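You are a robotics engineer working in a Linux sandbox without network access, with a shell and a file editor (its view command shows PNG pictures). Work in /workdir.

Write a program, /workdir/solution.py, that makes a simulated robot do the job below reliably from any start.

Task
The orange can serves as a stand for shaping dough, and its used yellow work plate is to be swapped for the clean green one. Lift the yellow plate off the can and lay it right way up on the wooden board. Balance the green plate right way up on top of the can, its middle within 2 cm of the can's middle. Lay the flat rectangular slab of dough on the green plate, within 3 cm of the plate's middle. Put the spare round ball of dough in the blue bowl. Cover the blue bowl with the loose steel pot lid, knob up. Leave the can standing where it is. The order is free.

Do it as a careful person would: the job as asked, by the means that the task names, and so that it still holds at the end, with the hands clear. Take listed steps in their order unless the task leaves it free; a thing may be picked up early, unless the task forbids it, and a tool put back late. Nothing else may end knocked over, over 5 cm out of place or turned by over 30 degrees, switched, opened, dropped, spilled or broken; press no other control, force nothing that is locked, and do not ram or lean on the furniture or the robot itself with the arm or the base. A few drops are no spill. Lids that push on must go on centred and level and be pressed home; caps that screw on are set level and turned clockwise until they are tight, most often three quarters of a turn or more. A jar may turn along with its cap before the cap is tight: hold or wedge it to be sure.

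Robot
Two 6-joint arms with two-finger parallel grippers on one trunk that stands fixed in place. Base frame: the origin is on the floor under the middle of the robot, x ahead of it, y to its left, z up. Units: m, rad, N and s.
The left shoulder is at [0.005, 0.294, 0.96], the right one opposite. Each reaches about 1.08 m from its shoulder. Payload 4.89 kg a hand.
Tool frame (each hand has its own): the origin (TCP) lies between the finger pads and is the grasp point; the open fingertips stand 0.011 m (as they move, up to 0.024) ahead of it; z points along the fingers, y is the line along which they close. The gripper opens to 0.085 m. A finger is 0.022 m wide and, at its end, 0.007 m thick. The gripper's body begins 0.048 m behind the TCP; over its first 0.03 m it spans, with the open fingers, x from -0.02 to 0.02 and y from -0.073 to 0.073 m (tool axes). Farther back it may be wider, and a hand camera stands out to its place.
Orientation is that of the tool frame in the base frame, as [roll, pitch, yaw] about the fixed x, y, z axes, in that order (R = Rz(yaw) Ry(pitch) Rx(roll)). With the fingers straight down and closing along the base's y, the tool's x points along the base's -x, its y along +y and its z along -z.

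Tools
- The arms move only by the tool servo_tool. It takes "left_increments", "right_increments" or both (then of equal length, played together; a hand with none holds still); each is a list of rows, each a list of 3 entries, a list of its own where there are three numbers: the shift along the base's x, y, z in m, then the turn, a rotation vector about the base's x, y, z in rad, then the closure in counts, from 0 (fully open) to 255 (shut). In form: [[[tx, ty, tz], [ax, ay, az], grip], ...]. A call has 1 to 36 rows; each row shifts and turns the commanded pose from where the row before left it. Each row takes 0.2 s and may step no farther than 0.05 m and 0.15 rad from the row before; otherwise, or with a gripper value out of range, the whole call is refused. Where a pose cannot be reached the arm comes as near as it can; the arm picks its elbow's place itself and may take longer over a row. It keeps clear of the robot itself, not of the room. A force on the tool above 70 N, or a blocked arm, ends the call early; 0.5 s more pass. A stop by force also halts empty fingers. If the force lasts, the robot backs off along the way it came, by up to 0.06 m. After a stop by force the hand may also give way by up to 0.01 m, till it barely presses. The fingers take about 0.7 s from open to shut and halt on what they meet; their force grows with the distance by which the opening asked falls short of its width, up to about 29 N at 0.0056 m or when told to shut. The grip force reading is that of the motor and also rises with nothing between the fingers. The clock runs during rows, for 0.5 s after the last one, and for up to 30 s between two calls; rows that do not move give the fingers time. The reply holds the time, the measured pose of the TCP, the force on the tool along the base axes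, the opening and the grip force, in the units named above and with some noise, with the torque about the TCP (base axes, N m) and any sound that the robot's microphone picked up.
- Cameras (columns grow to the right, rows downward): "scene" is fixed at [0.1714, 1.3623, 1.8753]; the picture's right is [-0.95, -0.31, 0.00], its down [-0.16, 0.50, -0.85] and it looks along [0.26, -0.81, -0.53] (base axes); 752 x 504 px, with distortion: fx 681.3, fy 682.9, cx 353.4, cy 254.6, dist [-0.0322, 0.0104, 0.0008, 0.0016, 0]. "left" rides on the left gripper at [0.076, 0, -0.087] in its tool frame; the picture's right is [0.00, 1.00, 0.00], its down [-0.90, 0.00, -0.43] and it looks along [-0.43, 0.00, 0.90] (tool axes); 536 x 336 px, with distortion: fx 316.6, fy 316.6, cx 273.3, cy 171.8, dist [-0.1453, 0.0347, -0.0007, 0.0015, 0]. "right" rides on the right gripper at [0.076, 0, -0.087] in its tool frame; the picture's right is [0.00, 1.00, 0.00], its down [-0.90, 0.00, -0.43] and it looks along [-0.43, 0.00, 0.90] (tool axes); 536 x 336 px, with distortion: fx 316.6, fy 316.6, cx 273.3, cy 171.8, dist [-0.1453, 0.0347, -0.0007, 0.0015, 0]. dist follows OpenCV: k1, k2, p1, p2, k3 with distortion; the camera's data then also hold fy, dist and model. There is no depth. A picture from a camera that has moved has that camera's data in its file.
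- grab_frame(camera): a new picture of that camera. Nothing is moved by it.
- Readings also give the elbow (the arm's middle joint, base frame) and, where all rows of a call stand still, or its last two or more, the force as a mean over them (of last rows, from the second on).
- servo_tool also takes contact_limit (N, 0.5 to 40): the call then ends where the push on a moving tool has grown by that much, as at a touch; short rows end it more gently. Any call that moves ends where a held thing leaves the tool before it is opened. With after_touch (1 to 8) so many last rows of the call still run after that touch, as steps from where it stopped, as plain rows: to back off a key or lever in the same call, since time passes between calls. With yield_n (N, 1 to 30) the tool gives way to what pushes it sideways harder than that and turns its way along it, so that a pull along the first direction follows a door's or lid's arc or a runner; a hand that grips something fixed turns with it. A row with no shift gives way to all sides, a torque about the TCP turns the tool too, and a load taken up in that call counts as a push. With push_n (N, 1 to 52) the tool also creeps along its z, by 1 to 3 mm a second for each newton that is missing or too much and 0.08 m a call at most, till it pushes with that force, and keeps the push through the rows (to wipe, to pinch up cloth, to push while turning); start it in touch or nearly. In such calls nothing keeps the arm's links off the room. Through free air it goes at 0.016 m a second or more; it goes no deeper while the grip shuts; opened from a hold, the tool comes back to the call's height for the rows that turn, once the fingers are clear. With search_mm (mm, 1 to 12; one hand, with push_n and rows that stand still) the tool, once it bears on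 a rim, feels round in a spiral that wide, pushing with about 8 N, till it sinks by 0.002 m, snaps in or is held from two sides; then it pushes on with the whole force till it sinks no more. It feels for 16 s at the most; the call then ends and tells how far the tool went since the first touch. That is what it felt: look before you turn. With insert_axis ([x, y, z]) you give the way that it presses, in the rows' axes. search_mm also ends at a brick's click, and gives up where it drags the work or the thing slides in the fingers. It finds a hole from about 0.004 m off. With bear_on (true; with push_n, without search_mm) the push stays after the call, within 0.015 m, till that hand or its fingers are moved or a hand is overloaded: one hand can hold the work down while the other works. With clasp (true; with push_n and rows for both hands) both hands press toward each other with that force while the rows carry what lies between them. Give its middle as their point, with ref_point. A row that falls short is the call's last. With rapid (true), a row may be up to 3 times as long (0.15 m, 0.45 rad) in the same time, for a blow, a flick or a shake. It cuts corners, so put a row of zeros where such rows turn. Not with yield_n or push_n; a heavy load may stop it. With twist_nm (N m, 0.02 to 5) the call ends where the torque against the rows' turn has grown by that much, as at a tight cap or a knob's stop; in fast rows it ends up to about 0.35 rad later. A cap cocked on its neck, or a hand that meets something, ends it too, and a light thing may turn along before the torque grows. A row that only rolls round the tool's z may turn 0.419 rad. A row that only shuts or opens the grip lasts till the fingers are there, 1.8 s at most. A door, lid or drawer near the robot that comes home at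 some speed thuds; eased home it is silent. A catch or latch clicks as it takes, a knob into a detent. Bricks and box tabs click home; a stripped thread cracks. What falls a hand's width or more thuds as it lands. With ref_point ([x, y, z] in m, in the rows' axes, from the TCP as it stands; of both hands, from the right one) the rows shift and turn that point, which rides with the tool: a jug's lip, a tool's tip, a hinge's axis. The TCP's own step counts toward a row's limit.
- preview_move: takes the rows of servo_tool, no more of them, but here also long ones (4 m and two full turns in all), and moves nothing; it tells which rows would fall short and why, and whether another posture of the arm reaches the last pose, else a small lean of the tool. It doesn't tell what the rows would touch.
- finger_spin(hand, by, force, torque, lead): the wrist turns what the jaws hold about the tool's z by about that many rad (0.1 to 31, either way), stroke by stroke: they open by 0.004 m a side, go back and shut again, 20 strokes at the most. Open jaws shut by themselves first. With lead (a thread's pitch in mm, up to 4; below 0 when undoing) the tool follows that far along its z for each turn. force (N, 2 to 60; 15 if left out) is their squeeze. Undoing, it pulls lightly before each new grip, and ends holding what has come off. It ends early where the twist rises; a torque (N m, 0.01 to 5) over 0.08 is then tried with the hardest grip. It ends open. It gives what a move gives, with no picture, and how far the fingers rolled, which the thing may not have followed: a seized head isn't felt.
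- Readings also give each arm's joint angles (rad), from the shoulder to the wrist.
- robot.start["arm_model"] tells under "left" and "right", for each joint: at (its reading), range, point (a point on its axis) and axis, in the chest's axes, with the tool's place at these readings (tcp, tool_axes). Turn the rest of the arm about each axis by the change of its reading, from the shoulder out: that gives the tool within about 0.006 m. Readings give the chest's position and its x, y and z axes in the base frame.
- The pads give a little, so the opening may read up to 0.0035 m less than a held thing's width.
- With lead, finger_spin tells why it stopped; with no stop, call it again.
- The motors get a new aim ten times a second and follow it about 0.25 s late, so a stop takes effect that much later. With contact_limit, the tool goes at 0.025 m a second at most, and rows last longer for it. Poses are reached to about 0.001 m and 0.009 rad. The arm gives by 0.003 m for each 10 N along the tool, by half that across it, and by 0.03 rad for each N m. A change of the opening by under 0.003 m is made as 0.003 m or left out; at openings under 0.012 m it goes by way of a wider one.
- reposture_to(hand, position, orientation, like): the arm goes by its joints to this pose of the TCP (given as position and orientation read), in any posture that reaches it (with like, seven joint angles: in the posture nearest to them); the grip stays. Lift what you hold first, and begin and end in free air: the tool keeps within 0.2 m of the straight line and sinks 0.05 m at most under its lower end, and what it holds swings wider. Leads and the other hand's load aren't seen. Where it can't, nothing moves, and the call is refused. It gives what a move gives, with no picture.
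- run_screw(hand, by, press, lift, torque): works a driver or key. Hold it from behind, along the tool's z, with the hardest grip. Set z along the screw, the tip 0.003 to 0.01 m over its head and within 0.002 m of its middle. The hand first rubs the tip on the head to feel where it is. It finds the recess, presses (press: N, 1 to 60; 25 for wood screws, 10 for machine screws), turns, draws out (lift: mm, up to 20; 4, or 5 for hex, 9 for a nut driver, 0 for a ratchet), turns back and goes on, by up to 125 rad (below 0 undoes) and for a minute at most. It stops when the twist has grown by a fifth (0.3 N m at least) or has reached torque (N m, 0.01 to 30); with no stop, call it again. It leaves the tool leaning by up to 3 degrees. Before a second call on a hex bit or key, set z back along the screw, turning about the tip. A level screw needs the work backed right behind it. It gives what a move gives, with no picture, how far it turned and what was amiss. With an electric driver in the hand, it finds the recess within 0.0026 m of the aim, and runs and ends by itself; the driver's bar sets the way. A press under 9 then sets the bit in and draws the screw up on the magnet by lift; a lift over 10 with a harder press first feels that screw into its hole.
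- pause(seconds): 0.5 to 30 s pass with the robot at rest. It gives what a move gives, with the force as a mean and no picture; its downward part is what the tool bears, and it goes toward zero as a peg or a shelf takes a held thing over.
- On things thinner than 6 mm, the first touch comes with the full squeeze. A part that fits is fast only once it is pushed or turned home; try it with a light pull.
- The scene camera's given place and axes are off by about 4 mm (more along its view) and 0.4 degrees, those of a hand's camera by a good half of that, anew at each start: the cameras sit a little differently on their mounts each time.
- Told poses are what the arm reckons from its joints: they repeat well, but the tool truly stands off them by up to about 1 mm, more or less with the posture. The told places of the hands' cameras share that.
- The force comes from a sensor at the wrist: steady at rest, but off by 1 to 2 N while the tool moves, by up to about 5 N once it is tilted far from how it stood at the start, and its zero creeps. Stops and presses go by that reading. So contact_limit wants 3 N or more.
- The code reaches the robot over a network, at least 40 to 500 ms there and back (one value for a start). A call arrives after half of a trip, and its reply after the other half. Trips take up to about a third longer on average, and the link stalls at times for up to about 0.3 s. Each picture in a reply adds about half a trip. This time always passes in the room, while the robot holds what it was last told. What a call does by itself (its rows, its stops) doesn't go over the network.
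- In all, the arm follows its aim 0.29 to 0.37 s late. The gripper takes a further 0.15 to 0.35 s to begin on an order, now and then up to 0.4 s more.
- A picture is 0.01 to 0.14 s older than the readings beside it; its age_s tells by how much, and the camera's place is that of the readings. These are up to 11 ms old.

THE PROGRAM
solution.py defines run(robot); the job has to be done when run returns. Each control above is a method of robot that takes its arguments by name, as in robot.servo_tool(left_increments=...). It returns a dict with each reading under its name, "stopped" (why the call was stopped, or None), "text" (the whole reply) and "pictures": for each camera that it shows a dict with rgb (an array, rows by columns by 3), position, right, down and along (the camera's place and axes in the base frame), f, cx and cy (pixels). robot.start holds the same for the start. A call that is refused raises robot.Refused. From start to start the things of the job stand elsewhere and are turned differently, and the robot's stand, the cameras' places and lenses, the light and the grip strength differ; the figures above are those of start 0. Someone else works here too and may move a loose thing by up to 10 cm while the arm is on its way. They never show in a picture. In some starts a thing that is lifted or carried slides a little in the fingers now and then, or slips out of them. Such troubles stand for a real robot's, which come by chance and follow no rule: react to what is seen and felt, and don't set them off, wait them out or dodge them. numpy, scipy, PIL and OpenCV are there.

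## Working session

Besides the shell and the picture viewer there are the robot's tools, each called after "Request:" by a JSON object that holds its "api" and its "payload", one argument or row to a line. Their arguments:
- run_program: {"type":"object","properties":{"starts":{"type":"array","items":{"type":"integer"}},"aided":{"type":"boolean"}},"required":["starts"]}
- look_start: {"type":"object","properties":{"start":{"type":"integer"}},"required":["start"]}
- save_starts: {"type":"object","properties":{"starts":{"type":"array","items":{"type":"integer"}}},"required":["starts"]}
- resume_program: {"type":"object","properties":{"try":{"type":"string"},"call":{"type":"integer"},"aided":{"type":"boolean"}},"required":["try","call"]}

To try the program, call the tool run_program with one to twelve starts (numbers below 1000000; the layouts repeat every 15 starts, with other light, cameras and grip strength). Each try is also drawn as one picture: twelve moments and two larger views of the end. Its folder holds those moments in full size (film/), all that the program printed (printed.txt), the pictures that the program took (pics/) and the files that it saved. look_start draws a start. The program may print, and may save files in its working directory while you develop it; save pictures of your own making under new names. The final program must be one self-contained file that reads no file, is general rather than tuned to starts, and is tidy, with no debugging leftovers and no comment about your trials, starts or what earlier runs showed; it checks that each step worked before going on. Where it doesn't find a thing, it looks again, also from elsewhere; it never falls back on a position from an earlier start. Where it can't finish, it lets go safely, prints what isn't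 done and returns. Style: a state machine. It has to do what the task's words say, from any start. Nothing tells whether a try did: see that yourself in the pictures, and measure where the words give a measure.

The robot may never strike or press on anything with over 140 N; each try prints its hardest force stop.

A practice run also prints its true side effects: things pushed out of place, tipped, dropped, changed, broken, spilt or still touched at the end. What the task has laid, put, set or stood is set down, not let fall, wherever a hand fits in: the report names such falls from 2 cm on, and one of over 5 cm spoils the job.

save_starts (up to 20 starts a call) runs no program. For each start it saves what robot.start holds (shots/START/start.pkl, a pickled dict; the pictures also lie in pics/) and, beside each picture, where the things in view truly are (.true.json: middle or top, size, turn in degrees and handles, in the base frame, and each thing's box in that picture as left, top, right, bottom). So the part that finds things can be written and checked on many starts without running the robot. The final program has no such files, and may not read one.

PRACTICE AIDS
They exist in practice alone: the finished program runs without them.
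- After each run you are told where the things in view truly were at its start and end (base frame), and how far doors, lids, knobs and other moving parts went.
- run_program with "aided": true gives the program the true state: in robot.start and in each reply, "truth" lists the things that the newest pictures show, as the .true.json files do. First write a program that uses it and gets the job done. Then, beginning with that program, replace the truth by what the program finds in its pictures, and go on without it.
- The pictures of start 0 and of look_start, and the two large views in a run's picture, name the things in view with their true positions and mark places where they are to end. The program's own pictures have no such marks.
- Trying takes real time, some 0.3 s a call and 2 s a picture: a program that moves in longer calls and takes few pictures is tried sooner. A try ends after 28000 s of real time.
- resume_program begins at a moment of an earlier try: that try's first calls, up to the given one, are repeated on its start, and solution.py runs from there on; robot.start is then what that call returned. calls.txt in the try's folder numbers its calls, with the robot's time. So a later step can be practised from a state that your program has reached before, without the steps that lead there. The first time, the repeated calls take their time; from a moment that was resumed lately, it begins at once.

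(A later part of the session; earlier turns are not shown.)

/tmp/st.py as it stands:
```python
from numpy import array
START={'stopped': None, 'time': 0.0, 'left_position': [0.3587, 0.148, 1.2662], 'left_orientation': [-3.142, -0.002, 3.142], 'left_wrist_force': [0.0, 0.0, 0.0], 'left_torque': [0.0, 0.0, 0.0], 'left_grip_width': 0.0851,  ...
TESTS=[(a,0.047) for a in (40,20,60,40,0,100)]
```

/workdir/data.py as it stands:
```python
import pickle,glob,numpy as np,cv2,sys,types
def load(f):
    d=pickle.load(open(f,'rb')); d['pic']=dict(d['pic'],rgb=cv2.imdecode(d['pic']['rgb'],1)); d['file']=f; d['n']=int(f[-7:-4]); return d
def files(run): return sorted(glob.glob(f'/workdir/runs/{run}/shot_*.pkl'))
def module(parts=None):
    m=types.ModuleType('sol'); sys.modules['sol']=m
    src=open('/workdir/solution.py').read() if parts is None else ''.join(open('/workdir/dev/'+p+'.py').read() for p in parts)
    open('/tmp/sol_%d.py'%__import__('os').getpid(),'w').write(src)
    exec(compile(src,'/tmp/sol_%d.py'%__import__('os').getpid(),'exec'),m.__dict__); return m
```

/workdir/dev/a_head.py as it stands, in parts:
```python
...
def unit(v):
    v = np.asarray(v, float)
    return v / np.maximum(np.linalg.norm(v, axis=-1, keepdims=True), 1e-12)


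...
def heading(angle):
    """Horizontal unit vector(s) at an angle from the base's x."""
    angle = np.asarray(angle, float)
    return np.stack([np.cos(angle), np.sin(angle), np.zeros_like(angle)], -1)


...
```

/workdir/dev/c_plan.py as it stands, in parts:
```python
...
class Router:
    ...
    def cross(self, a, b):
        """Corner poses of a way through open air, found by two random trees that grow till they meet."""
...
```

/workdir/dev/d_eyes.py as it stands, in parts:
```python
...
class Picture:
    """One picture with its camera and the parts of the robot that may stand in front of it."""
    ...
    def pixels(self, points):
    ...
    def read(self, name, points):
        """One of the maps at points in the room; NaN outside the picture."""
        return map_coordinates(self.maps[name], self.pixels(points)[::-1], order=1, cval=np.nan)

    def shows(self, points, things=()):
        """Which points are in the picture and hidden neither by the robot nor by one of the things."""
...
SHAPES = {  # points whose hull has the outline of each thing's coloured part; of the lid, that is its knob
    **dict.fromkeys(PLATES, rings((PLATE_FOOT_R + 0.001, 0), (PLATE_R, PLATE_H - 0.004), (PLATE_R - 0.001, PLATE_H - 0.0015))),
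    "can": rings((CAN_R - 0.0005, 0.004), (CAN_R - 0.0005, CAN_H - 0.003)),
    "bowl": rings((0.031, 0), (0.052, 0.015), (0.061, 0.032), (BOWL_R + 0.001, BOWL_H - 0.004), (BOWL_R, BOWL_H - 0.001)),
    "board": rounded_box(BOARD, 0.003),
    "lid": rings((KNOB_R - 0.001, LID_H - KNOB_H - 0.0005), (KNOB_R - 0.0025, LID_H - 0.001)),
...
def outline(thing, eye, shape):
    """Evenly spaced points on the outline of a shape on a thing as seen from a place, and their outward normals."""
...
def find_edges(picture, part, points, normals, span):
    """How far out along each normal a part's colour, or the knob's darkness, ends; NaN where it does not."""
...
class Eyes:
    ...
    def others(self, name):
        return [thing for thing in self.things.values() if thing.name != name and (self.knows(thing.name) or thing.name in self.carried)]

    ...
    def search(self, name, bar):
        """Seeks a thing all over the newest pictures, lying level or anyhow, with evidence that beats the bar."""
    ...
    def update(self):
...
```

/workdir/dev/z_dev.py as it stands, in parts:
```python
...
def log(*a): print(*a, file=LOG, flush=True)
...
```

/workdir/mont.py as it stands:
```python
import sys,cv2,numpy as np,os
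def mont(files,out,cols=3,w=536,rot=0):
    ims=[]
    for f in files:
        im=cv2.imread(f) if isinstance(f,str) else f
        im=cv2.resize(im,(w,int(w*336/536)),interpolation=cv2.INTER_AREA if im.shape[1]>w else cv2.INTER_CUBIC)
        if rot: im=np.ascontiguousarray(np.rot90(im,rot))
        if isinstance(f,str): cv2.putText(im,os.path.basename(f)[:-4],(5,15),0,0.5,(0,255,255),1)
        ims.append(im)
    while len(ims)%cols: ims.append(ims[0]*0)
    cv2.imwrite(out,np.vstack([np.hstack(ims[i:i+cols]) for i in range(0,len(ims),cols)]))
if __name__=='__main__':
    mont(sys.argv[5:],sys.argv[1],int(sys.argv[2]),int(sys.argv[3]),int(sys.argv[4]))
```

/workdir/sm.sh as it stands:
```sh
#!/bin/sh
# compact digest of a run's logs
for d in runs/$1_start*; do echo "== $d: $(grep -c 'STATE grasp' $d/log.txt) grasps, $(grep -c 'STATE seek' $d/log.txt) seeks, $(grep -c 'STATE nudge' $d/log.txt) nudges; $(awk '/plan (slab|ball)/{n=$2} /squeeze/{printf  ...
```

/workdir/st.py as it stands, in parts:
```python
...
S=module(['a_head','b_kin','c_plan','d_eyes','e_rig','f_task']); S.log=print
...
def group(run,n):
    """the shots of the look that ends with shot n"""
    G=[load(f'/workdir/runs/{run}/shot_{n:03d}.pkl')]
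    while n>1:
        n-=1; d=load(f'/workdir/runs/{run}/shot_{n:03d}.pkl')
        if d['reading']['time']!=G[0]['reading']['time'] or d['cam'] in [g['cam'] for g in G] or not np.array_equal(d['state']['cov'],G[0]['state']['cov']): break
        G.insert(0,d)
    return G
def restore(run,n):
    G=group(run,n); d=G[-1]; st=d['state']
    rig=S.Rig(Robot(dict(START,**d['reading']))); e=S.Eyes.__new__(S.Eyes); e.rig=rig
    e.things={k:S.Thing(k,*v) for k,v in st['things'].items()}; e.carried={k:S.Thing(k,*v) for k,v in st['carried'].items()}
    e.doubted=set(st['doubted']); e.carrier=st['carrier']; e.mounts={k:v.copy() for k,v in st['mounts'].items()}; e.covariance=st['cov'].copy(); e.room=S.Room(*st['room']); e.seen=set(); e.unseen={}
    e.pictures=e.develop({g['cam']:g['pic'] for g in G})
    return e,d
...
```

Request:
{"api": "run_program", "payload": {
  "starts": [7,8,13,17,20,26,31,33,36,39],
  "aided": true
}}

```text
start 7: the program ran to its end; ended at 346 s after 208 calls; force stops 0; side effects: none; picture: runs/031_start7/film.png
truly, at the start (base frame, m): fruit plate middle [0.73, -0.02, 1.026], turned -90.0 degrees; wooden board middle [0.71, 0.2, 0.908], turned 0.0 degrees; bread plate middle [0.7, -0.25, 0.964], turned -90.0 degrees; peach can middle [0.73, -0.02, 0.957], turned -90.0 degrees; dough slab middle [0.839, -0.173, 0.909], turned -92.0 degrees; dough ball middle [0.907, -0.127, 0.917], turned -91.0 degrees; soup bowl middle [0.7, -0.25, 0.931], turned -90.0 degrees; pot lid middle [0.895, 0.04, 0.922], turned -90.0 degrees; oven function knob middle [0.541, -0.577, 1.18], turned to 0.0 degrees (shut 0.0, open 120.0); strainer middle [0.75, -0.423, 1.291], turned -90.0 degrees; silicone pot grip middle [0.5, -0.542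, 1.051], turned -90.0 degrees; silicone pot grip middle [0.5, -0.625, 1.051], turned -90.0 degrees; microwave door middle [0.478, -0.686, 1.391], turned to 0.0 degrees (shut 0.0, open 100.0)
truly, at the end (base frame, m): fruit plate middle [0.708, 0.2, 0.927], turned -57.0 degrees; wooden board middle [0.709, 0.201, 0.908], turned 0.0 degrees; bread plate middle [0.731, -0.021, 1.026], turned -87.0 degrees; peach can middle [0.73, -0.02, 0.957], turned -90.0 degrees; dough slab middle [0.731, -0.022, 1.033], turned -83.0 degrees; soup bowl middle [0.7, -0.25, 0.931], turned -90.0 degrees; pot lid middle [0.701, -0.249, 0.984], turned -86.0 degrees; silicone pot grip middle [0.5, -0.542, 1.051], turned -90.0 degrees; oven function knob middle [0.541, -0.577, 1.18], turned to 0.0 degrees (shut 0.0, open 120.0)
truly, parts that move: oven function knob turns from 0 (shut) to 120 (open) degrees: 0 at the start, 0 to 0 on the way, 0 at the end; microwave door turns from 0 (shut) to 100 (open) degrees: 0 at the start, 0 to 0 on the way, 0 at the end; utensil unit top drawer slides from 0 (shut) to 430 (open) mm: 0 at the start, 0 to 0 on the way, 0 at the end; front right gas knob turns from 0 (shut) to 180 (open) degrees: 0 at the start, 0 to 0 on the way, 0 at the end; oven door turns from 0 (shut) to 88 (open) degrees: -0 at the start, -0 to -0 on the way, -0 at the end; utensil unit second drawer slides from 0 (shut) to 430 (open) mm: 0 at the start, 0 to 0 on the way, 0 at the end; kettle whistle turns from 0 (shut) to 70 (open) degrees: -0 at the start, -0 to -0 on the way, -0 at the end

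start 8: the program ran to its end; ended at 298 s after 193 calls; force stops 0; side effects: none; picture: runs/031_start8/film.png
truly, at the start (base frame, m): fruit plate middle [0.73, -0.02, 1.026], turned -90.0 degrees; wooden board middle [0.71, 0.2, 0.908], turned 0.0 degrees; bread plate middle [0.7, -0.25, 0.964], turned -90.0 degrees; peach can middle [0.73, -0.02, 0.957], turned -90.0 degrees; dough slab middle [0.861, -0.278, 0.909], turned 92.0 degrees; dough ball middle [0.907, -0.127, 0.917], turned -91.0 degrees; soup bowl middle [0.7, -0.25, 0.931], turned -90.0 degrees; pot lid middle [0.895, 0.04, 0.922], turned -90.0 degrees; strainer middle [0.75, -0.423, 1.291], turned -90.0 degrees; oven function knob middle [0.541, -0.578, 1.18], turned to 0.0 degrees (shut 0.0, open 120.0); silicone pot grip middle [0.5, -0.543, 1.051], turned -90.0 degrees; silicone pot grip middle [0.5, -0.626, 1.051], turned -90.0 degrees
truly, at the end (base frame, m): fruit plate middle [0.711, 0.2, 0.927], turned -69.0 degrees; wooden board middle [0.71, 0.2, 0.908], turned 0.0 degrees; bread plate middle [0.731, -0.021, 1.026], turned -74.0 degrees; peach can middle [0.73, -0.02, 0.957], turned -90.0 degrees; dough slab middle [0.731, -0.021, 1.033], turned 112.0 degrees; soup bowl middle [0.7, -0.244, 0.931], turned -93.0 degrees; pot lid middle [0.698, -0.243, 0.984], turned -88.0 degrees; silicone pot grip middle [0.5, -0.543, 1.051], turned -90.0 degrees; oven function knob middle [0.541, -0.578, 1.18], turned to 0.0 degrees (shut 0.0, open 120.0)
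truly, parts that move: oven function knob turns from 0 (shut) to 120 (open) degrees: 0 at the start, 0 to 0 on the way, 0 at the end; kettle whistle turns from 0 (shut) to 70 (open) degrees: -0 at the start, -0 to -0 on the way, -0 at the end; front right gas knob turns from 0 (shut) to 180 (open) degrees: 0 at the start, 0 to 0 on the way, 0 at the end; back right gas knob turns from 0 (shut) to 180 (open) degrees: 0 at the start, 0 to 0 on the way, 0 at the end; utensil unit top drawer slides from 0 (shut) to 430 (open) mm: 0 at the start, 0 to 0 on the way, 0 at the end; utensil unit second drawer slides from 0 (shut) to 430 (open) mm: 0 at the start, 0 to 0 on the way, 0 at the end

start 13: the program ran to its end; ended at 412 s after 263 calls; force stops 0; side effects: none; picture: runs/031_start13/film.png
truly, at the start (base frame, m): fruit plate middle [0.68, 0.03, 1.026], turned -90.0 degrees; wooden board middle [0.597, 0.214, 0.908], turned -1.0 degrees; bread plate middle [0.65, -0.2, 0.964], turned -90.0 degrees; peach can middle [0.68, 0.03, 0.957], turned -90.0 degrees; dough slab middle [0.694, -0.335, 0.909], turned 20.0 degrees; dough ball middle [0.857, -0.077, 0.917], turned -91.0 degrees; soup bowl middle [0.65, -0.2, 0.931], turned -90.0 degrees; pot lid middle [0.845, 0.09, 0.922], turned -90.0 degrees; silicone pot grip middle [0.45, -0.493, 1.051], turned -90.0 degrees; strainer middle [0.7, -0.373, 1.291], turned -90.0 degrees; silicone pot grip middle [0.45, -0.576, 1.051], turned -90.0 degrees
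truly, at the end (base frame, m): fruit plate middle [0.597, 0.215, 0.927], turned -73.0 degrees; wooden board middle [0.597, 0.214, 0.908], turned -1.0 degrees; bread plate middle [0.68, 0.03, 1.026], turned -78.0 degrees; peach can middle [0.68, 0.03, 0.957], turned -90.0 degrees; dough slab middle [0.679, 0.029, 1.033], turned -60.0 degrees; soup bowl middle [0.65, -0.2, 0.931], turned -90.0 degrees; pot lid middle [0.65, -0.2, 0.984], turned -118.0 degrees; oven function knob middle [0.491, -0.528, 1.18], turned to 0.0 degrees (shut 0.0, open 120.0); silicone pot grip middle [0.45, -0.493, 1.051], turned -90.0 degrees; strainer middle [0.7, -0.373, 1.291], turned -90.0 degrees; silicone pot grip middle [0.45, -0.576, 1.051], turned -90.0 degrees
truly, parts that move: oven function knob turns from 0 (shut) to 120 (open) degrees: 0 at the start, 0 to 0 on the way, 0 at the end; front right gas knob turns from 0 (shut) to 180 (open) degrees: 0 at the start, 0 to 0 on the way, 0 at the end; kettle whistle turns from 0 (shut) to 70 (open) degrees: -0 at the start, -0 to -0 on the way, -0 at the end; back right gas knob turns from 0 (shut) to 180 (open) degrees: 0 at the start, 0 to 0 on the way, 0 at the end; utensil unit top drawer slides from 0 (shut) to 430 (open) mm: 0 at the start, 0 to 0 on the way, 0 at the end; utensil unit second drawer slides from 0 (shut) to 430 (open) mm: 0 at the start, 0 to 0 on the way, 0 at the end
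Setback in carry: the ball has slipped out

start 17: the program ran to its end; ended at 445 s after 218 calls; force stops 0; side effects: none; picture: runs/031_start17/film.png
truly, at the start (base frame, m): fruit plate middle [0.73, -0.02, 1.026], turned -90.0 degrees; wooden board middle [0.71, 0.2, 0.908], turned 0.0 degrees; bread plate middle [0.7, -0.25, 0.964], turned -90.0 degrees; peach can middle [0.73, -0.02, 0.957], turned -90.0 degrees; dough slab middle [0.793, -0.122, 0.909], turned -155.0 degrees; dough ball middle [0.907, -0.127, 0.917], turned -91.0 degrees; soup bowl middle [0.7, -0.25, 0.931], turned -90.0 degrees; pot lid middle [0.895, 0.04, 0.922], turned -90.0 degrees; strainer middle [0.75, -0.423, 1.291], turned -90.0 degrees; silicone pot grip middle [0.5, -0.543, 1.051], turned -90.0 degrees; tea strainer middle [0.92, -0.435, 1.279], turned -90.0 degrees; wooden spoon middle [0.997, -0.198, 1.05], turned -162.0 degrees
truly, at the end (base frame, m): fruit plate middle [0.711, 0.199, 0.927], turned -57.0 degrees; wooden board middle [0.71, 0.2, 0.908], turned 0.0 degrees; bread plate middle [0.73, -0.021, 1.026], turned -67.0 degrees; peach can middle [0.73, -0.02, 0.957], turned -90.0 degrees; dough slab middle [0.731, -0.02, 1.033], turned -7.0 degrees; soup bowl middle [0.702, -0.252, 0.931], turned -89.0 degrees; pot lid middle [0.703, -0.251, 0.984], turned -85.0 degrees; silicone pot grip middle [0.5, -0.543, 1.051], turned -90.0 degrees; oven function knob middle [0.541, -0.578, 1.18], turned to 0.0 degrees (shut 0.0, open 120.0)
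truly, parts that move: oven function knob turns from 0 (shut) to 120 (open) degrees: 0 at the start, 0 to 0 on the way, 0 at the end; utensil unit top drawer slides from 0 (shut) to 430 (open) mm: 0 at the start, 0 to 0 on the way, 0 at the end; kettle whistle turns from 0 (shut) to 70 (open) degrees: -0 at the start, -0 to -0 on the way, -0 at the end; front right gas knob turns from 0 (shut) to 180 (open) degrees: 0 at the start, 0 to 0 on the way, 0 at the end; utensil unit second drawer slides from 0 (shut) to 430 (open) mm: 0 at the start, 0 to 0 on the way, 0 at the end
Setback in set_down: the ball met something above its place

start 20: the program ran to its end; ended at 326 s after 189 calls; force stops 0; side effects: none; picture: runs/031_start20/film.png
truly, at the start (base frame, m): fruit plate middle [0.63, -0.07, 1.026], turned -90.0 degrees; wooden board middle [0.61, 0.15, 0.908], turned 0.0 degrees; bread plate middle [0.6, -0.3, 0.964], turned -90.0 degrees; peach can middle [0.63, -0.07, 0.957], turned -90.0 degrees; dough slab middle [0.71, -0.235, 0.909], turned 81.0 degrees; dough ball middle [0.807, -0.177, 0.917], turned -91.0 degrees; soup bowl middle [0.6, -0.3, 0.931], turned -90.0 degrees; pot lid middle [0.795, -0.01, 0.922], turned -90.0 degrees; strainer middle [0.65, -0.473, 1.291], turned -90.0 degrees; silicone pot grip middle [0.4, -0.592, 1.051], turned -90.0 degrees; silicone pot grip middle [0.4, -0.676, 1.051], turned -90.0 degrees; microwave door middle [0.378, -0.736, 1.391], turned to 0.0 degrees (shut 0.0, open 100.0); tea strainer middle [0.82, -0.484, 1.279], turned -90.0 degrees
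truly, at the end (base frame, m): fruit plate middle [0.611, 0.15, 0.927], turned -93.0 degrees; wooden board middle [0.61, 0.15, 0.908], turned 0.0 degrees; bread plate middle [0.63, -0.072, 1.026], turned -76.0 degrees; peach can middle [0.63, -0.07, 0.957], turned -90.0 degrees; dough slab middle [0.632, -0.07, 1.033], turned 97.0 degrees; soup bowl middle [0.6, -0.3, 0.931], turned -90.0 degrees; pot lid middle [0.601, -0.3, 0.984], turned -112.0 degrees; strainer middle [0.65, -0.473, 1.291], turned -90.0 degrees; silicone pot grip middle [0.4, -0.592, 1.051], turned -90.0 degrees; oven function knob middle [0.441, -0.628, 1.18], turned to 0.0 degrees (shut 0.0, open 120.0)
truly, parts that move: microwave door turns from 0 (shut) to 100 (open) degrees: 0 at the start, 0 to 0 on the way, 0 at the end; oven function knob turns from 0 (shut) to 120 (open) degrees: 0 at the start, 0 to 0 on the way, 0 at the end; front right gas knob turns from 0 (shut) to 180 (open) degrees: 0 at the start, 0 to 0 on the way, 0 at the end; back right gas knob turns from 0 (shut) to 180 (open) degrees: 0 at the start, 0 to 0 on the way, 0 at the end; utensil unit top drawer slides from 0 (shut) to 430 (open) mm: 0 at the start, 0 to 0 on the way, 0 at the end; utensil unit second drawer slides from 0 (shut) to 430 (open) mm: 0 at the start, 0 to 0 on the way, 0 at the end

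start 26: the program ran to its end; ended at 454 s after 234 calls; force stops 0; side effects: none; picture: runs/031_start26/film.png
truly, at the start (base frame, m): fruit plate middle [0.68, 0.03, 1.026], turned -90.0 degrees; wooden board middle [0.579, 0.252, 0.908], turned 85.0 degrees; bread plate middle [0.65, -0.2, 0.964], turned -90.0 degrees; peach can middle [0.68, 0.03, 0.957], turned -90.0 degrees; dough slab middle [0.758, -0.073, 0.909], turned -97.0 degrees; dough ball middle [0.857, -0.077, 0.917], turned -91.0 degrees; soup bowl middle [0.65, -0.2, 0.931], turned -90.0 degrees; pot lid middle [0.845, 0.09, 0.922], turned -90.0 degrees; silicone pot grip middle [0.45, -0.493, 1.051], turned -90.0 degrees; strainer middle [0.7, -0.373, 1.291], turned -90.0 degrees; silicone pot grip middle [0.45, -0.576, 1.051], turned -90.0 degrees; spatula middle [0.933, 0.236, 1.039], turned -126.0 degrees
truly, at the end (base frame, m): fruit plate middle [0.58, 0.254, 0.927], turned -60.0 degrees; wooden board middle [0.579, 0.252, 0.908], turned 85.0 degrees; bread plate middle [0.681, 0.03, 1.026], turned -87.0 degrees; peach can middle [0.68, 0.03, 0.957], turned -90.0 degrees; dough slab middle [0.681, 0.03, 1.033], turned -102.0 degrees; soup bowl middle [0.65, -0.2, 0.931], turned -90.0 degrees; pot lid middle [0.651, -0.2, 0.984], turned -120.0 degrees; oven function knob middle [0.491, -0.528, 1.18], turned to 0.0 degrees (shut 0.0, open 120.0); silicone pot grip middle [0.45, -0.493, 1.051], turned -90.0 degrees; strainer middle [0.7, -0.373, 1.291], turned -90.0 degrees; silicone pot grip middle [0.45, -0.576, 1.051], turned -90.0 degrees
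truly, parts that move: oven function knob turns from 0 (shut) to 120 (open) degrees: 0 at the start, 0 to 0 on the way, 0 at the end; utensil unit top drawer slides from 0 (shut) to 430 (open) mm: 0 at the start, 0 to 0 on the way, 0 at the end; front right gas knob turns from 0 (shut) to 180 (open) degrees: 0 at the start, 0 to 0 on the way, 0 at the end; microwave door turns from 0 (shut) to 100 (open) degrees: 0 at the start, 0 to 0 on the way, 0 at the end; oven door turns from 0 (shut) to 88 (open) degrees: -0 at the start, -0 to -0 on the way, -0 at the end; utensil unit second drawer slides from 0 (shut) to 430 (open) mm: 0 at the start, 0 to 0 on the way, 0 at the end; kettle whistle turns from 0 (shut) to 70 (open) degrees: -0 at the start, -0 to -0 on the way, -0 at the end
Setback in carry: the ball has slipped out

start 31: the program ran to its end; ended at 411 s after 241 calls; force stops 0; side effects: none; picture: runs/031_start31/film.png
truly, at the start (base frame, m): fruit plate middle [0.68, 0.03, 1.026], turned -90.0 degrees; wooden board middle [0.635, 0.242, 0.908], turned -82.0 degrees; bread plate middle [0.65, -0.2, 0.964], turned -90.0 degrees; peach can middle [0.68, 0.03, 0.957], turned -90.0 degrees; dough slab middle [0.728, -0.066, 0.909], turned -166.0 degrees; dough ball middle [0.857, -0.077, 0.917], turned -91.0 degrees; soup bowl middle [0.65, -0.2, 0.931], turned -90.0 degrees; pot lid middle [0.845, 0.09, 0.922], turned -90.0 degrees; strainer middle [0.7, -0.373, 1.291], turned -90.0 degrees; silicone pot grip middle [0.45, -0.493, 1.051], turned -90.0 degrees; silicone pot grip middle [0.45, -0.576, 1.051], turned -90.0 degrees; tea strainer middle [0.87, -0.385, 1.279], turned -90.0 degrees; wooden spoon middle [0.947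, -0.148, 1.05], turned -162.0 degrees
truly, at the end (base frame, m): fruit plate middle [0.634, 0.243, 0.927], turned -68.0 degrees; wooden board middle [0.635, 0.242, 0.908], turned -82.0 degrees; bread plate middle [0.68, 0.029, 1.026], turned -86.0 degrees; peach can middle [0.68, 0.03, 0.957], turned -90.0 degrees; dough slab middle [0.68, 0.032, 1.033], turned -131.0 degrees; soup bowl middle [0.65, -0.2, 0.931], turned -90.0 degrees; pot lid middle [0.652, -0.2, 0.984], turned -118.0 degrees; oven function knob middle [0.491, -0.528, 1.18], turned to 0.0 degrees (shut 0.0, open 120.0); silicone pot grip middle [0.45, -0.493, 1.051], turned -90.0 degrees; strainer middle [0.7, -0.373, 1.291], turned -90.0 degrees; silicone pot grip middle [0.45, -0.576, 1.051], turned -90.0 degrees
truly, parts that move: oven function knob turns from 0 (shut) to 120 (open) degrees: 0 at the start, 0 to 0 on the way, 0 at the end; kettle whistle turns from 0 (shut) to 70 (open) degrees: -0 at the start, -0 to -0 on the way, -0 at the end; front right gas knob turns from 0 (shut) to 180 (open) degrees: 0 at the start, 0 to 0 on the way, 0 at the end; back right gas knob turns from 0 (shut) to 180 (open) degrees: 0 at the start, 0 to 0 on the way, 0 at the end; utensil unit top drawer slides from 0 (shut) to 430 (open) mm: 0 at the start, 0 to 0 on the way, 0 at the end; oven door turns from 0 (shut) to 88 (open) degrees: -0 at the start, -0 to -0 on the way, -0 at the end; utensil unit second drawer slides from 0 (shut) to 430 (open) mm: 0 at the start, 0 to 0 on the way, 0 at the end
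Setback in carry: the ball has slipped out

start 33: the program ran to its end; ended at 315 s after 186 calls; force stops 0; side effects: none; picture: runs/031_start33/film.png
truly, at the start (base frame, m): fruit plate middle [0.68, -0.02, 1.026], turned -90.0 degrees; wooden board middle [0.66, 0.2, 0.908], turned 0.0 degrees; bread plate middle [0.65, -0.25, 0.964], turned -90.0 degrees; peach can middle [0.68, -0.02, 0.957], turned -90.0 degrees; dough slab middle [0.695, -0.127, 0.909], turned -8.0 degrees; dough ball middle [0.857, -0.127, 0.917], turned -91.0 degrees; soup bowl middle [0.65, -0.25, 0.931], turned -90.0 degrees; pot lid middle [0.845, 0.04, 0.922], turned -90.0 degrees; strainer middle [0.7, -0.423, 1.291], turned -90.0 degrees; oven function knob middle [0.491, -0.578, 1.18], turned to 0.0 degrees (shut 0.0, open 120.0); silicone pot grip middle [0.45, -0.543, 1.051], turned -90.0 degrees; silicone pot grip middle [0.45, -0.626, 1.051], turned -90.0 degrees
truly, at the end (base frame, m): fruit plate middle [0.662, 0.2, 0.927], turned -67.0 degrees; wooden board middle [0.66, 0.2, 0.908], turned 0.0 degrees; bread plate middle [0.68, -0.02, 1.026], turned -89.0 degrees; peach can middle [0.68, -0.02, 0.957], turned -90.0 degrees; dough slab middle [0.681, -0.019, 1.033], turned -96.0 degrees; soup bowl middle [0.65, -0.25, 0.931], turned -90.0 degrees; pot lid middle [0.65, -0.249, 0.984], turned -107.0 degrees; oven function knob middle [0.491, -0.578, 1.18], turned to 0.0 degrees (shut 0.0, open 120.0); silicone pot grip middle [0.45, -0.543, 1.051], turned -90.0 degrees; strainer middle [0.7, -0.423, 1.291], turned -90.0 degrees
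truly, parts that move: oven function knob turns from 0 (shut) to 120 (open) degrees: 0 at the start, 0 to 0 on the way, 0 at the end; front right gas knob turns from 0 (shut) to 180 (open) degrees: 0 at the start, 0 to 0 on the way, 0 at the end; back right gas knob turns from 0 (shut) to 180 (open) degrees: 0 at the start, 0 to 0 on the way, 0 at the end; utensil unit top drawer slides from 0 (shut) to 430 (open) mm: 0 at the start, 0 to 0 on the way, 0 at the end; utensil unit second drawer slides from 0 (shut) to 430 (open) mm: 0 at the start, 0 to 0 on the way, 0 at the end; oven door turns from 0 (shut) to 88 (open) degrees: -0 at the start, -0 to -0 on the way, -0 at the end; kettle whistle turns from 0 (shut) to 70 (open) degrees: -0 at the start, -0 to -0 on the way, -0 at the end

start 36: the program ran to its end; ended at 471 s after 284 calls; force stops 0; side effects: none; picture: runs/031_start36/film.png
truly, at the start (base frame, m): fruit plate middle [0.73, 0.03, 1.026], turned -90.0 degrees; wooden board middle [0.71, 0.25, 0.908], turned 0.0 degrees; bread plate middle [0.7, -0.2, 0.964], turned -90.0 degrees; peach can middle [0.73, 0.03, 0.957], turned -90.0 degrees; dough slab middle [0.694, -0.078, 0.909], turned 175.0 degrees; dough ball middle [0.907, -0.077, 0.917], turned -91.0 degrees; soup bowl middle [0.7, -0.2, 0.931], turned -90.0 degrees; pot lid middle [0.895, 0.09, 0.922], turned -90.0 degrees; oven function knob middle [0.541, -0.528, 1.18], turned to 0.0 degrees (shut 0.0, open 120.0); silicone pot grip middle [0.5, -0.493, 1.051], turned -90.0 degrees; silicone pot grip middle [0.5, -0.576, 1.051], turned -90.0 degrees; microwave door middle [0.478, -0.636, 1.391], turned to 0.0 degrees (shut 0.0, open 100.0)
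truly, at the end (base frame, m): fruit plate middle [0.707, 0.252, 0.927], turned -81.0 degrees; wooden board middle [0.707, 0.252, 0.908], turned 0.0 degrees; bread plate middle [0.731, 0.03, 1.026], turned -74.0 degrees; peach can middle [0.73, 0.03, 0.957], turned -90.0 degrees; dough slab middle [0.734, 0.029, 1.033], turned -172.0 degrees; soup bowl middle [0.7, -0.2, 0.931], turned -90.0 degrees; pot lid middle [0.7, -0.2, 0.984], turned -77.0 degrees; oven function knob middle [0.541, -0.528, 1.18], turned to 0.0 degrees (shut 0.0, open 120.0); silicone pot grip middle [0.5, -0.493, 1.051], turned -90.0 degrees; strainer middle [0.75, -0.373, 1.291], turned -90.0 degrees
truly, parts that move: oven function knob turns from 0 (shut) to 120 (open) degrees: 0 at the start, 0 to 0 on the way, 0 at the end; microwave door turns from 0 (shut) to 100 (open) degrees: 0 at the start, 0 to 0 on the way, 0 at the end; kettle whistle turns from 0 (shut) to 70 (open) degrees: -0 at the start, -0 to -0 on the way, -0 at the end; front right gas knob turns from 0 (shut) to 180 (open) degrees: 0 at the start, 0 to 0 on the way, 0 at the end; back right gas knob turns from 0 (shut) to 180 (open) degrees: 0 at the start, 0 to 0 on the way, 0 at the end; back middle gas knob turns from 0 (shut) to 180 (open) degrees: 0 at the start, 0 to 0 on the way, 0 at the end; utensil unit top drawer slides from 0 (shut) to 430 (open) mm: 0 at the start, 0 to 0 on the way, 0 at the end
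Setback in carry: stopped in row 13 (left hand): the held thing left the tool; the commanded pose is now the measured one
Setback in carry: stopped in row 7 (left hand): the held thing left the tool; the commanded pose is now the measured one
Setback in lift: stopped in row 5 (left hand): the held thing left the tool; the commanded pose is now the measured one
Setback in carry: stopped in row 11 (left hand): the held thing left the tool; the commanded pose is now the measured one

start 39: the program ran to its end; ended at 371 s after 230 calls; force stops 0; side effects: none; picture: runs/031_start39/film.png
truly, at the start (base frame, m): fruit plate middle [0.68, -0.07, 1.026], turned -90.0 degrees; wooden board middle [0.66, 0.15, 0.908], turned 0.0 degrees; bread plate middle [0.65, -0.3, 0.964], turned -90.0 degrees; peach can middle [0.68, -0.07, 0.957], turned -90.0 degrees; dough slab middle [0.73, -0.175, 0.909], turned -1.0 degrees; dough ball middle [0.857, -0.177, 0.917], turned -91.0 degrees; soup bowl middle [0.65, -0.3, 0.931], turned -90.0 degrees; pot lid middle [0.845, -0.01, 0.922], turned -90.0 degrees; strainer middle [0.7, -0.473, 1.291], turned -90.0 degrees; oven function knob middle [0.491, -0.628, 1.18], turned to 0.0 degrees (shut 0.0, open 120.0); silicone pot grip middle [0.45, -0.592, 1.051], turned -90.0 degrees; silicone pot grip middle [0.45, -0.676, 1.051], turned -90.0 degrees; microwave door middle [0.428, -0.736, 1.391], turned to 0.0 degrees (shut 0.0, open 100.0); tea strainer middle [0.87, -0.484, 1.279], turned -90.0 degrees
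truly, at the end (base frame, m): fruit plate middle [0.657, 0.152, 0.927], turned -63.0 degrees; wooden board middle [0.658, 0.152, 0.908], turned 0.0 degrees; bread plate middle [0.677, -0.073, 1.026], turned -108.0 degrees; peach can middle [0.68, -0.07, 0.957], turned -90.0 degrees; dough slab middle [0.676, -0.072, 1.033], turned 27.0 degrees; soup bowl middle [0.65, -0.3, 0.931], turned -90.0 degrees; pot lid middle [0.654, -0.302, 0.984], turned 102.0 degrees; strainer middle [0.7, -0.473, 1.291], turned -90.0 degrees; silicone pot grip middle [0.45, -0.592, 1.051], turned -90.0 degrees; oven function knob middle [0.491, -0.628, 1.18], turned to 0.0 degrees (shut 0.0, open 120.0)
truly, parts that move: oven function knob turns from 0 (shut) to 120 (open) degrees: 0 at the start, 0 to 0 on the way, 0 at the end; microwave door turns from 0 (shut) to 100 (open) degrees: 0 at the start, 0 to 0 on the way, 0 at the end; utensil unit top drawer slides from 0 (shut) to 430 (open) mm: 0 at the start, 0 to 0 on the way, 0 at the end; kettle whistle turns from 0 (shut) to 70 (open) degrees: -0 at the start, -0 to -0 on the way, -0 at the end; front right gas knob turns from 0 (shut) to 180 (open) degrees: 0 at the start, 0 to 0 on the way, 0 at the end; utensil unit second drawer slides from 0 (shut) to 430 (open) mm: 0 at the start, 0 to 0 on the way, 0 at the end
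```

```bash
cd /workdir; ./sm.sh 031 | cut -c9-; cat > inb.py <<'EOF'
"""where the ball truly was when last seen (aided runs)"""
import sys,glob,pickle,numpy as np
for run in sorted(glob.glob('runs/%s_start*'%sys.argv[1])):
    d=pickle.load(open(sorted(glob.glob(run+'/shot_*.pkl'))[-1],'rb'))['truth']
    print(run[9:],((np.array(d['ball']['centre'])-d['bowl']['centre'])*1e3).round().astype(int),end='; ')
EOF
python3 inb.py 031; echo; for s in 13 26 31 36; do echo == $s; grep -B9 SETBACK runs/031_start$s/log.txt | grep -E "hold|SETBACK|squeeze|plan|look" | sed -E 's/ (yel|gre|can|bow|boa|lid|sla):[0-9]*[+.]( |$)/ /g; s/ (yel|gre|can|bow|boa|lid|sla):[0-9]*[+.]( |$)/ /g' | cut -c1-110; done
```

```text
031_start13: 7 grasps, 0 seeks, 0 nudges; slab 71.2>72.2/2.6 ball 50.4>49.2/3.4 ball 50.4>51.1/1.8 ball 48.4>49.6/2.8 slab 44.5>45.1/2.8 
031_start17: 5 grasps, 0 seeks, 0 nudges; slab 44.5>45.1/2.8 ball 50.4>51.2/0.8 ball 47.4>48.0/2.0 ball 46.1>46.4/3.4 
031_start20: 5 grasps, 0 seeks, 0 nudges; slab 44.5>44.8/1.8 ball 50.4>51.4/1.8 ball 48.7>50.3/3.1 
031_start26: 6 grasps, 0 seeks, 0 nudges; slab 44.5>42.8/4.2 ball 50.4>51.7/2.8 ball 50.4>51.3/1.8 ball 48.3>49.6/4.2 
031_start31: 6 grasps, 0 seeks, 0 nudges; slab 44.5>45.2/2.8 ball 50.4>51.2/1.9 ball 48.9>50.1/2.7 ball 50.4>50.8/0.5 ball 47.4>48.4/2.0 ball 45.6>46.4/3.2 
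031_start33: 5 grasps, 0 seeks, 0 nudges; slab 71.2>72.5/3.4 ball 50.4>49.5/2.8 
031_start36: 8 grasps, 0 seeks, 0 nudges; slab 44.5>45.0/1.8 ball 50.4>50.5/2.6 
031_start39: 6 grasps, 0 seeks, 0 nudges; slab 44.5>45.2/2.2 ball 50.4>50.8/2.0 ball 49.2>49.6/2.6 
031_start7: 5 grasps, 0 seeks, 0 nudges; slab 44.5>44.9/1.5 slab 43.1>43.9/2.6 ball 50.4>51.2/0.5 ball 47.4>48.4/2.4 
031_start8: 5 grasps, 0 seeks, 0 nudges; slab 44.5>44.8/2.2 ball 50.4>50.8/0.9 ball 47.4>48.0/1.3 ball 45.0>46.1/2.3 
start13 [ 3 -3 -8]; start17 [12 -4 -8]; start20 [-2  2 -8]; start26 [-1  3 -8]; start31 [ 5  2 -8]; start33 [ 2  0 -8]; start36 [11 -9 -8]; start39 [ 9  0 -8]; start7 [14  5 -8]; start8 [13  0 -8]; 
== 13
  look 68 lr 0.1s bow:0+ bal:2+h(14) 
  hold ball [-0.0043  0.0005  0.0257] tilt 2.9 seen True w 0.0492 ff 3.0
  look 70 lr 0.1s bow:0+ bal:148?h(13) 
  hold ball [-0.0043  0.0005  0.0257] tilt 2.9 seen False w 0.0503 ff 0.1
SETBACK in carry: the ball has slipped out
== 26
  look 64 lr 0.2s bow:3+ bal:4+h(45) 
  hold ball [-0.0097  0.0003  0.0269] tilt 17.4 seen True w 0.0513 ff 1.9
  look 66 lr 0.2s bow:3+ bal:141?h(13) 
  hold ball [-0.0097  0.0003  0.0269] tilt 17.4 seen False w 0.0503 ff 0.1
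SETBACK in carry: the ball has slipped out
== 31
  look 62 lr 0.2s bow:2+ bal:5+h(37) 
  hold ball [-0.0082  0.0008  0.0272] tilt 16.7 seen True w 0.0491 ff 1.7
  look 64 lr 0.1s bow:3+ bal:140?h(13) 
  hold ball [-0.0082  0.0008  0.0272] tilt 16.7 seen False w 0.0488 ff 0.0
SETBACK in carry: the ball has slipped out
== 36
  hold ball [-0.0041  0.001   0.0244] tilt 0.6 seen True w 0.0505 ff 2.6
  look 68 lr 0.1s bow:1+ bal:2+h(14) 
  hold ball [-0.0048  0.0011  0.0243] tilt 1.2 seen True w 0.0505 ff 2.4
  look 70 lr 0.1s bow:1+ bal:2+h(12) 
  hold ball [-0.0037  0.0002  0.0247] tilt 3.0 seen True w 0.0505 ff 2.3
  look 72 lr 0.3s bow:1+ bal:2+h(11) 
  hold ball [-0.0028 -0.0014  0.0252] tilt 9.3 seen True w 0.0505 ff 2.0
  look 74 lr 0.1s bow:1+ bal:2+h(16) 
  hold ball [-0.0033 -0.0013  0.0264] tilt 17.8 seen True w 0.0505 ff 2.2
SETBACK in carry: stopped in row 13 (left hand): the held thing left the tool; the commanded pose is now the m
  look 93 lr 0.1s bow:1+ lid:1+h(2) bal:4+ 
  hold lid [-0.0081  0.0009  0.0489] tilt 1.8 seen True w 0.0375 ff 44.5
SETBACK in carry: stopped in row 7 (left hand): the held thing left the tool; the commanded pose is now the me
  look 105 lr 0.1s bow:1+ bal:5+ 
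  look 107 lr 0.1s bow:1+ lid:3+h(6) bal:6+ 
  hold lid [-0.0103  0.0013  0.0441] tilt 5.9 seen True w 0.0375 ff 44.6
SETBACK in lift: stopped in row 5 (left hand): the held thing left the tool; the commanded pose is now the mea
  look 121 lr 0.1s bow:1+ lid:3+h(6) bal:6+ 
  hold lid [-0.0111  0.0016  0.0438] tilt 6.1 seen True w 0.0372 ff 44.2
  look 123 lr 0.1s bow:1+ lid:1+h(6) bal:6+ 
  hold lid [-0.0103  0.001   0.0425] tilt 6.4 seen True w 0.0372 ff 44.6
SETBACK in carry: stopped in row 11 (left hand): the held thing left the tool; the commanded pose is now the m
```

```bash
cd /workdir && cat > tmp1.py <<'EOF'
from st import *
import re,glob
S.log=lambda *a:None
rows=[]; best=[]
for run in sorted(glob.glob('runs/031_start*')+glob.glob('runs/021_start*')+glob.glob('runs/016_start[13468]')):
    L=open(run+'/log.txt').read().split('\n'); run=run[5:]
    for i,l in enumerate(L):
        if l.startswith("STATE grasp ('ball'") and L[i+3].startswith('    squeeze'):
            hand=l.split("'")[3]; n=int(L[i+2].split()[1]); d=load(f'runs/{run}/shot_{n:03d}.pkl'); t=d['truth']['ball']
            if t['tilt']>90 or t['centre'][2]>0.93: continue
            p=np.array(d['reading'][hand+'_position']); R=S.Rotation.from_euler('xyz',d['reading'][hand+'_orientation']).as_matrix()
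            j=i+3
            while L[j].startswith('    squeeze'): a=L[j].split(); j+=1
            k=next(k for k in range(j,len(L)) if L[k].startswith(('STATE release','STATE survey')))
            tl=[m.group(1) for q in L[j:k] for m in [re.search(r'bal:\d+\+h\((\d+)\)',q)] if m]
            ang=(np.degrees(np.arctan2(R[1,1],R[0,1]))-t['yaw']-91)%180; side=np.cross(S.heading(np.radians(ang+t['yaw']+91)),S.UP)
            rows.append((ang,'%3.0f lean %3.0f %s %.1f/%s tilt %s %s'%(ang,np.degrees(np.arcsin(R[:,2]@side)),run[1:3]+'_'+run[9:],1e3*float(a[2]),a[3],','.join(tl[:2]),'SLIP' if 'survey' in L[k] else '')))
print('\n'.join(r for _,r in sorted(rows)))
EOF
python3 tmp1.py; cat > tmp4.py <<'EOF'
from st import *
import glob
# views of the undisturbed ball, warped onto its mid-height plane (x up, y left), and two low views
S.log=lambda *a:None; C=[]
for run in ('021_start12','021_start8','021_start14','021_start9','021_start10','021_start105'):
    for f in sorted(glob.glob(f'runs/{run}/shot_*.pkl'))[3:75]:
        n=int(f[-7:-4]); d=pickle.load(open(f,'rb')); t=d['truth'].get('ball')
        if not t or d['cam']=='scene' or t['yaw']!=-91 or t['at']!=n: continue
        v=np.array(d['pic']['position'])-t['centre']; r=np.linalg.norm(v)
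        if r<0.3 and -v@d['pic']['along']/r>0.88: C.append((np.degrees(np.arcsin(v[2]/r)),np.degrees(np.arctan2(v[1],v[0])),r,run,n))
C.sort(); ims=[]
for el,az,r,run,n in [C[-1],C[-2],C[0],C[1],C[2],C[3]]:
    d=load(f'runs/{run}/shot_{n:03d}.pkl'); pic=S.Picture(d['cam'],d['pic'],d['state']['mounts'][d['cam']],np.zeros((0,4))); c=np.array(d['truth']['ball']['centre'])
    a=S.unit(c-pic.eye); rt=np.array([0,-1.,0]) if el>70 else S.unit(np.cross(a,S.UP)); dn=np.cross(a,rt); g=np.linspace(-.04,.04,320)
    u,v=pic.pixels(c+g[None,:,None]*rt+g[:,None,None]*dn); im=cv2.remap(np.ascontiguousarray(d['pic']['rgb'][...,::-1]),u.astype('f4'),v.astype('f4'),1)
    cv2.circle(im,(160,160),112,(0,0,255),1); cv2.drawMarker(im,(160,160),(0,0,255)); cv2.putText(im,'el %d az %d'%(el,az),(5,15),0,0.5,(0,255,255),1); ims.append(im)
mont(ims,'view/a.png',3,320)
EOF
python3 tmp4.py
```

```text
 10 lean  30 31_36 50.5/2.6 tilt 14,14 
 11 lean   0 21_12 48.6/4.5 tilt 13,13 
 26 lean  30 31_39 49.6/2.6 tilt 13,12 
 26 lean  30 21_9 48.5/4.6 tilt 13,11 
 27 lean  30 21_4 47.2/2.8 tilt 13,10 
 29 lean  23 16_6 47.6/4.0 tilt 13,13 
 36 lean  15 31_31 46.4/3.2 tilt 13,11 
 44 lean  15 31_13 49.6/2.8 tilt 13,13 
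 70 lean   7 31_26 49.6/4.2 tilt 13,13 
 73 lean   2 21_8 42.8/4.5 tilt 14,14 SLIP
 89 lean  23 31_33 49.5/2.8 tilt 13,11 
 89 lean  15 31_26 51.7/2.8 tilt 45 SLIP
 89 lean  23 16_3 48.9/4.0 tilt 13,13 
 90 lean  23 21_14 48.8/3.7 tilt 14,13 
 90 lean  15 31_31 50.1/2.7 tilt 37 SLIP
 90 lean  15 21_107 49.2/4.7 tilt 13,13 
 91 lean  15 16_1 48.0/4.5 tilt 13,13 
 94 lean   8 21_7 47.3/2.8 tilt 34,33 
 95 lean   8 16_8 48.0/5.5 tilt 13,13 
 97 lean   7 31_7 48.4/2.4 tilt 28,28 
 98 lean   8 21_8 48.9/4.2 tilt 14,13 
 99 lean  22 31_20 50.3/3.1 tilt 20,20 
 99 lean  15 31_13 49.2/3.4 tilt 14 SLIP
100 lean  15 21_10 48.8/4.2 tilt 14,14 
100 lean  15 21_13 48.5/4.1 tilt 14,14 
109 lean   8 31_17 46.4/3.4 tilt 18,15 
109 lean   8 31_8 46.1/2.3 tilt 25,25 
110 lean   8 21_107 46.8/3.1 tilt 14 SLIP
110 lean   8 21_105 46.8/3.1 tilt 16,15 
160 lean  -0 16_4 47.5/4.3 tilt 13,16 SLIP
```

View /workdir/view/a.png

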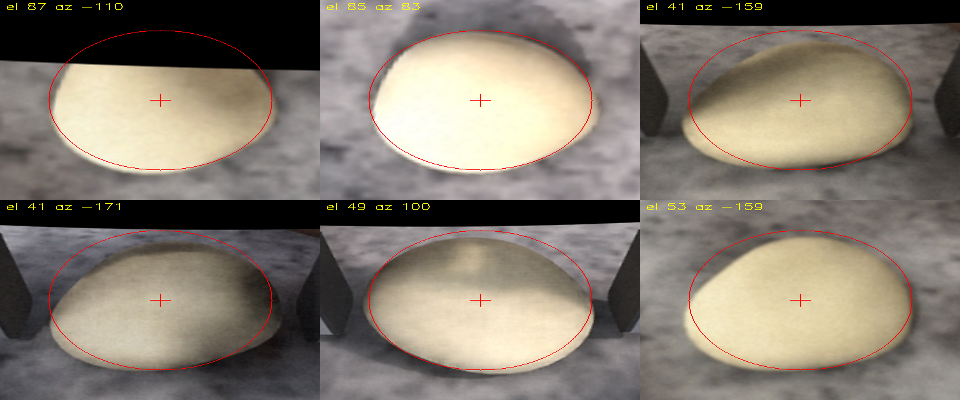

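```bash
cd /workdir && cat > tmp4.py <<'EOF'
from st import *
import glob,re
S.log=lambda *a:None; V=[]
for run in sorted(glob.glob('runs/031_start*')+glob.glob('runs/021_start*')):
    L=open(run+'/log.txt').read().split('\n'); run=run[5:]
    for i,l in enumerate(L):
        if l.startswith("STATE reach ('ball'"):
            hand=l.split("'")[3]
            for kind,n in enumerate([int(q.split()[1]) for q in L[i:i+14] if q.startswith('  look')][:2]):
                e,d=restore(run,n); e.update(); t=d['truth']['ball']
                if t['tilt']>20 or t['centre'][2]>0.92 or 'ball' not in e.seen or e.things['ball'].p[2]>0.91: continue
                pic=[p for p in e.pictures if p.camera==hand][0]; b=e.things['ball']
                P,nn=S.outline(b,pic.eye,S.SHAPES['ball']); out=S.find_edges(pic,'ball',P,nn,0.006); ok=np.isfinite(out)&pic.shows(P,e.others('ball'))
                v=S.unit(pic.eye-b.p); V.append((run,kind,(P-b.p)[ok],nn[ok],out[ok],np.radians(t['yaw']+91),np.degrees(np.arcsin(v[2]))))
pickle.dump(V,open('ballviews.pkl','wb'))
EOF
python3 tmp4.py; cat > tmp5.py <<'EOF'
import pickle,numpy as np
V=pickle.load(open('ballviews.pkl','rb'))
def basis(P,n,yaw):
    a=np.arctan2(P[:,1],P[:,0])-yaw; rad=(P[:,:2]*n[:,:2]).sum(1)/0.028; r=np.hypot(P[:,0],P[:,1])/0.028
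    return np.column_stack([f(k*a)*rad for k in (2,3,4) for f in (np.cos,np.sin)]+[f(k*a)*r*n[:,2] for k in (1,2) for f in (np.cos,np.sin)])
def free(n,X):
    N=np.column_stack([n,np.ones(len(n))]); return X-N@np.linalg.lstsq(N,X,rcond=1e-2)[0]
for use in ([0,1,2,3,4,5,6,7,8,9],[0,1,2,3,6,7],[2,3,6,7]):
    A=np.vstack([free(n,basis(P,n,y))[:,use] for _,_,P,n,o,y,_ in V]); b=np.concatenate([free(n,o) for _,_,P,n,o,y,_ in V])
    c=np.linalg.lstsq(A,b,rcond=None)[0]; print(use,(c*1e3).round(2),'rms %.2f -> %.2f'%(1e3*b.std(),1e3*(b-A@c).std()))
    Y=np.radians(np.arange(-180,180,10))
    for kind in (0,1):
        print('  ',kind,[int(round(np.degrees(Y[np.argmin([np.abs(free(n,o-basis(P,n,y+k)[:,use]@c)).mean() for k in Y])]))) for r,kk,P,n,o,y,el in V if kk==kind])
print([int(v[6]) for v in V if v[1]==0])
EOF
python3 tmp5.py
```

```text
[0, 1, 2, 3, 4, 5, 6, 7, 8, 9] [-0.07 -0.23  0.5   1.1   0.04  0.    2.68 -2.48  1.65  0.98] rms 1.06 -> 0.46
   0 [0, 0, 0, 0, 120, 0, 0, 0, 0, 0, 0, 0, 0, 0, 0, 0, 0, 0, 0, 0, 0, 0, 0, 0]
   1 [0, 0, 0, 0, 10, 0, 0, 0, 0, 0, 0, 0, -10, 0, 120, 0, 0, 0, 0, 0, 0, 0, 0, 0]
[0, 1, 2, 3, 6, 7] [ 0.14 -0.1   0.57  1.11  2.81 -2.54] rms 1.06 -> 0.50
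   0 [0, 0, 0, 0, 120, 0, 0, 0, 0, 0, 0, 0, 0, 0, 0, 0, 0, 0, 0, 0, -10, 0, 0, 0]
   1 [0, 0, 0, 0, 0, 0, 0, 0, 0, 0, 120, 0, 0, 0, 120, 0, 0, 0, 0, 0, 0, 120, 0, 0]
[2, 3, 6, 7] [ 0.58  1.11  3.1  -2.65] rms 1.06 -> 0.51
   0 [0, 0, 0, 0, -120, 0, 0, 0, -120, 0, 0, 0, 120, 0, 0, 0, 0, 0, 0, 0, -10, 0, 0, 0]
   1 [0, 0, 0, 0, 0, 0, 120, 0, 0, 0, 120, 0, 0, 0, 120, 0, 0, 0, 0, 0, 120, 120, 0, 0]
[84, 85, 84, 85, 85, 85, 85, 71, 85, 85, 71, 85, 85, 85, 85, 85, 85, 85, 85, 72, 57, 71, 85, 85]
```

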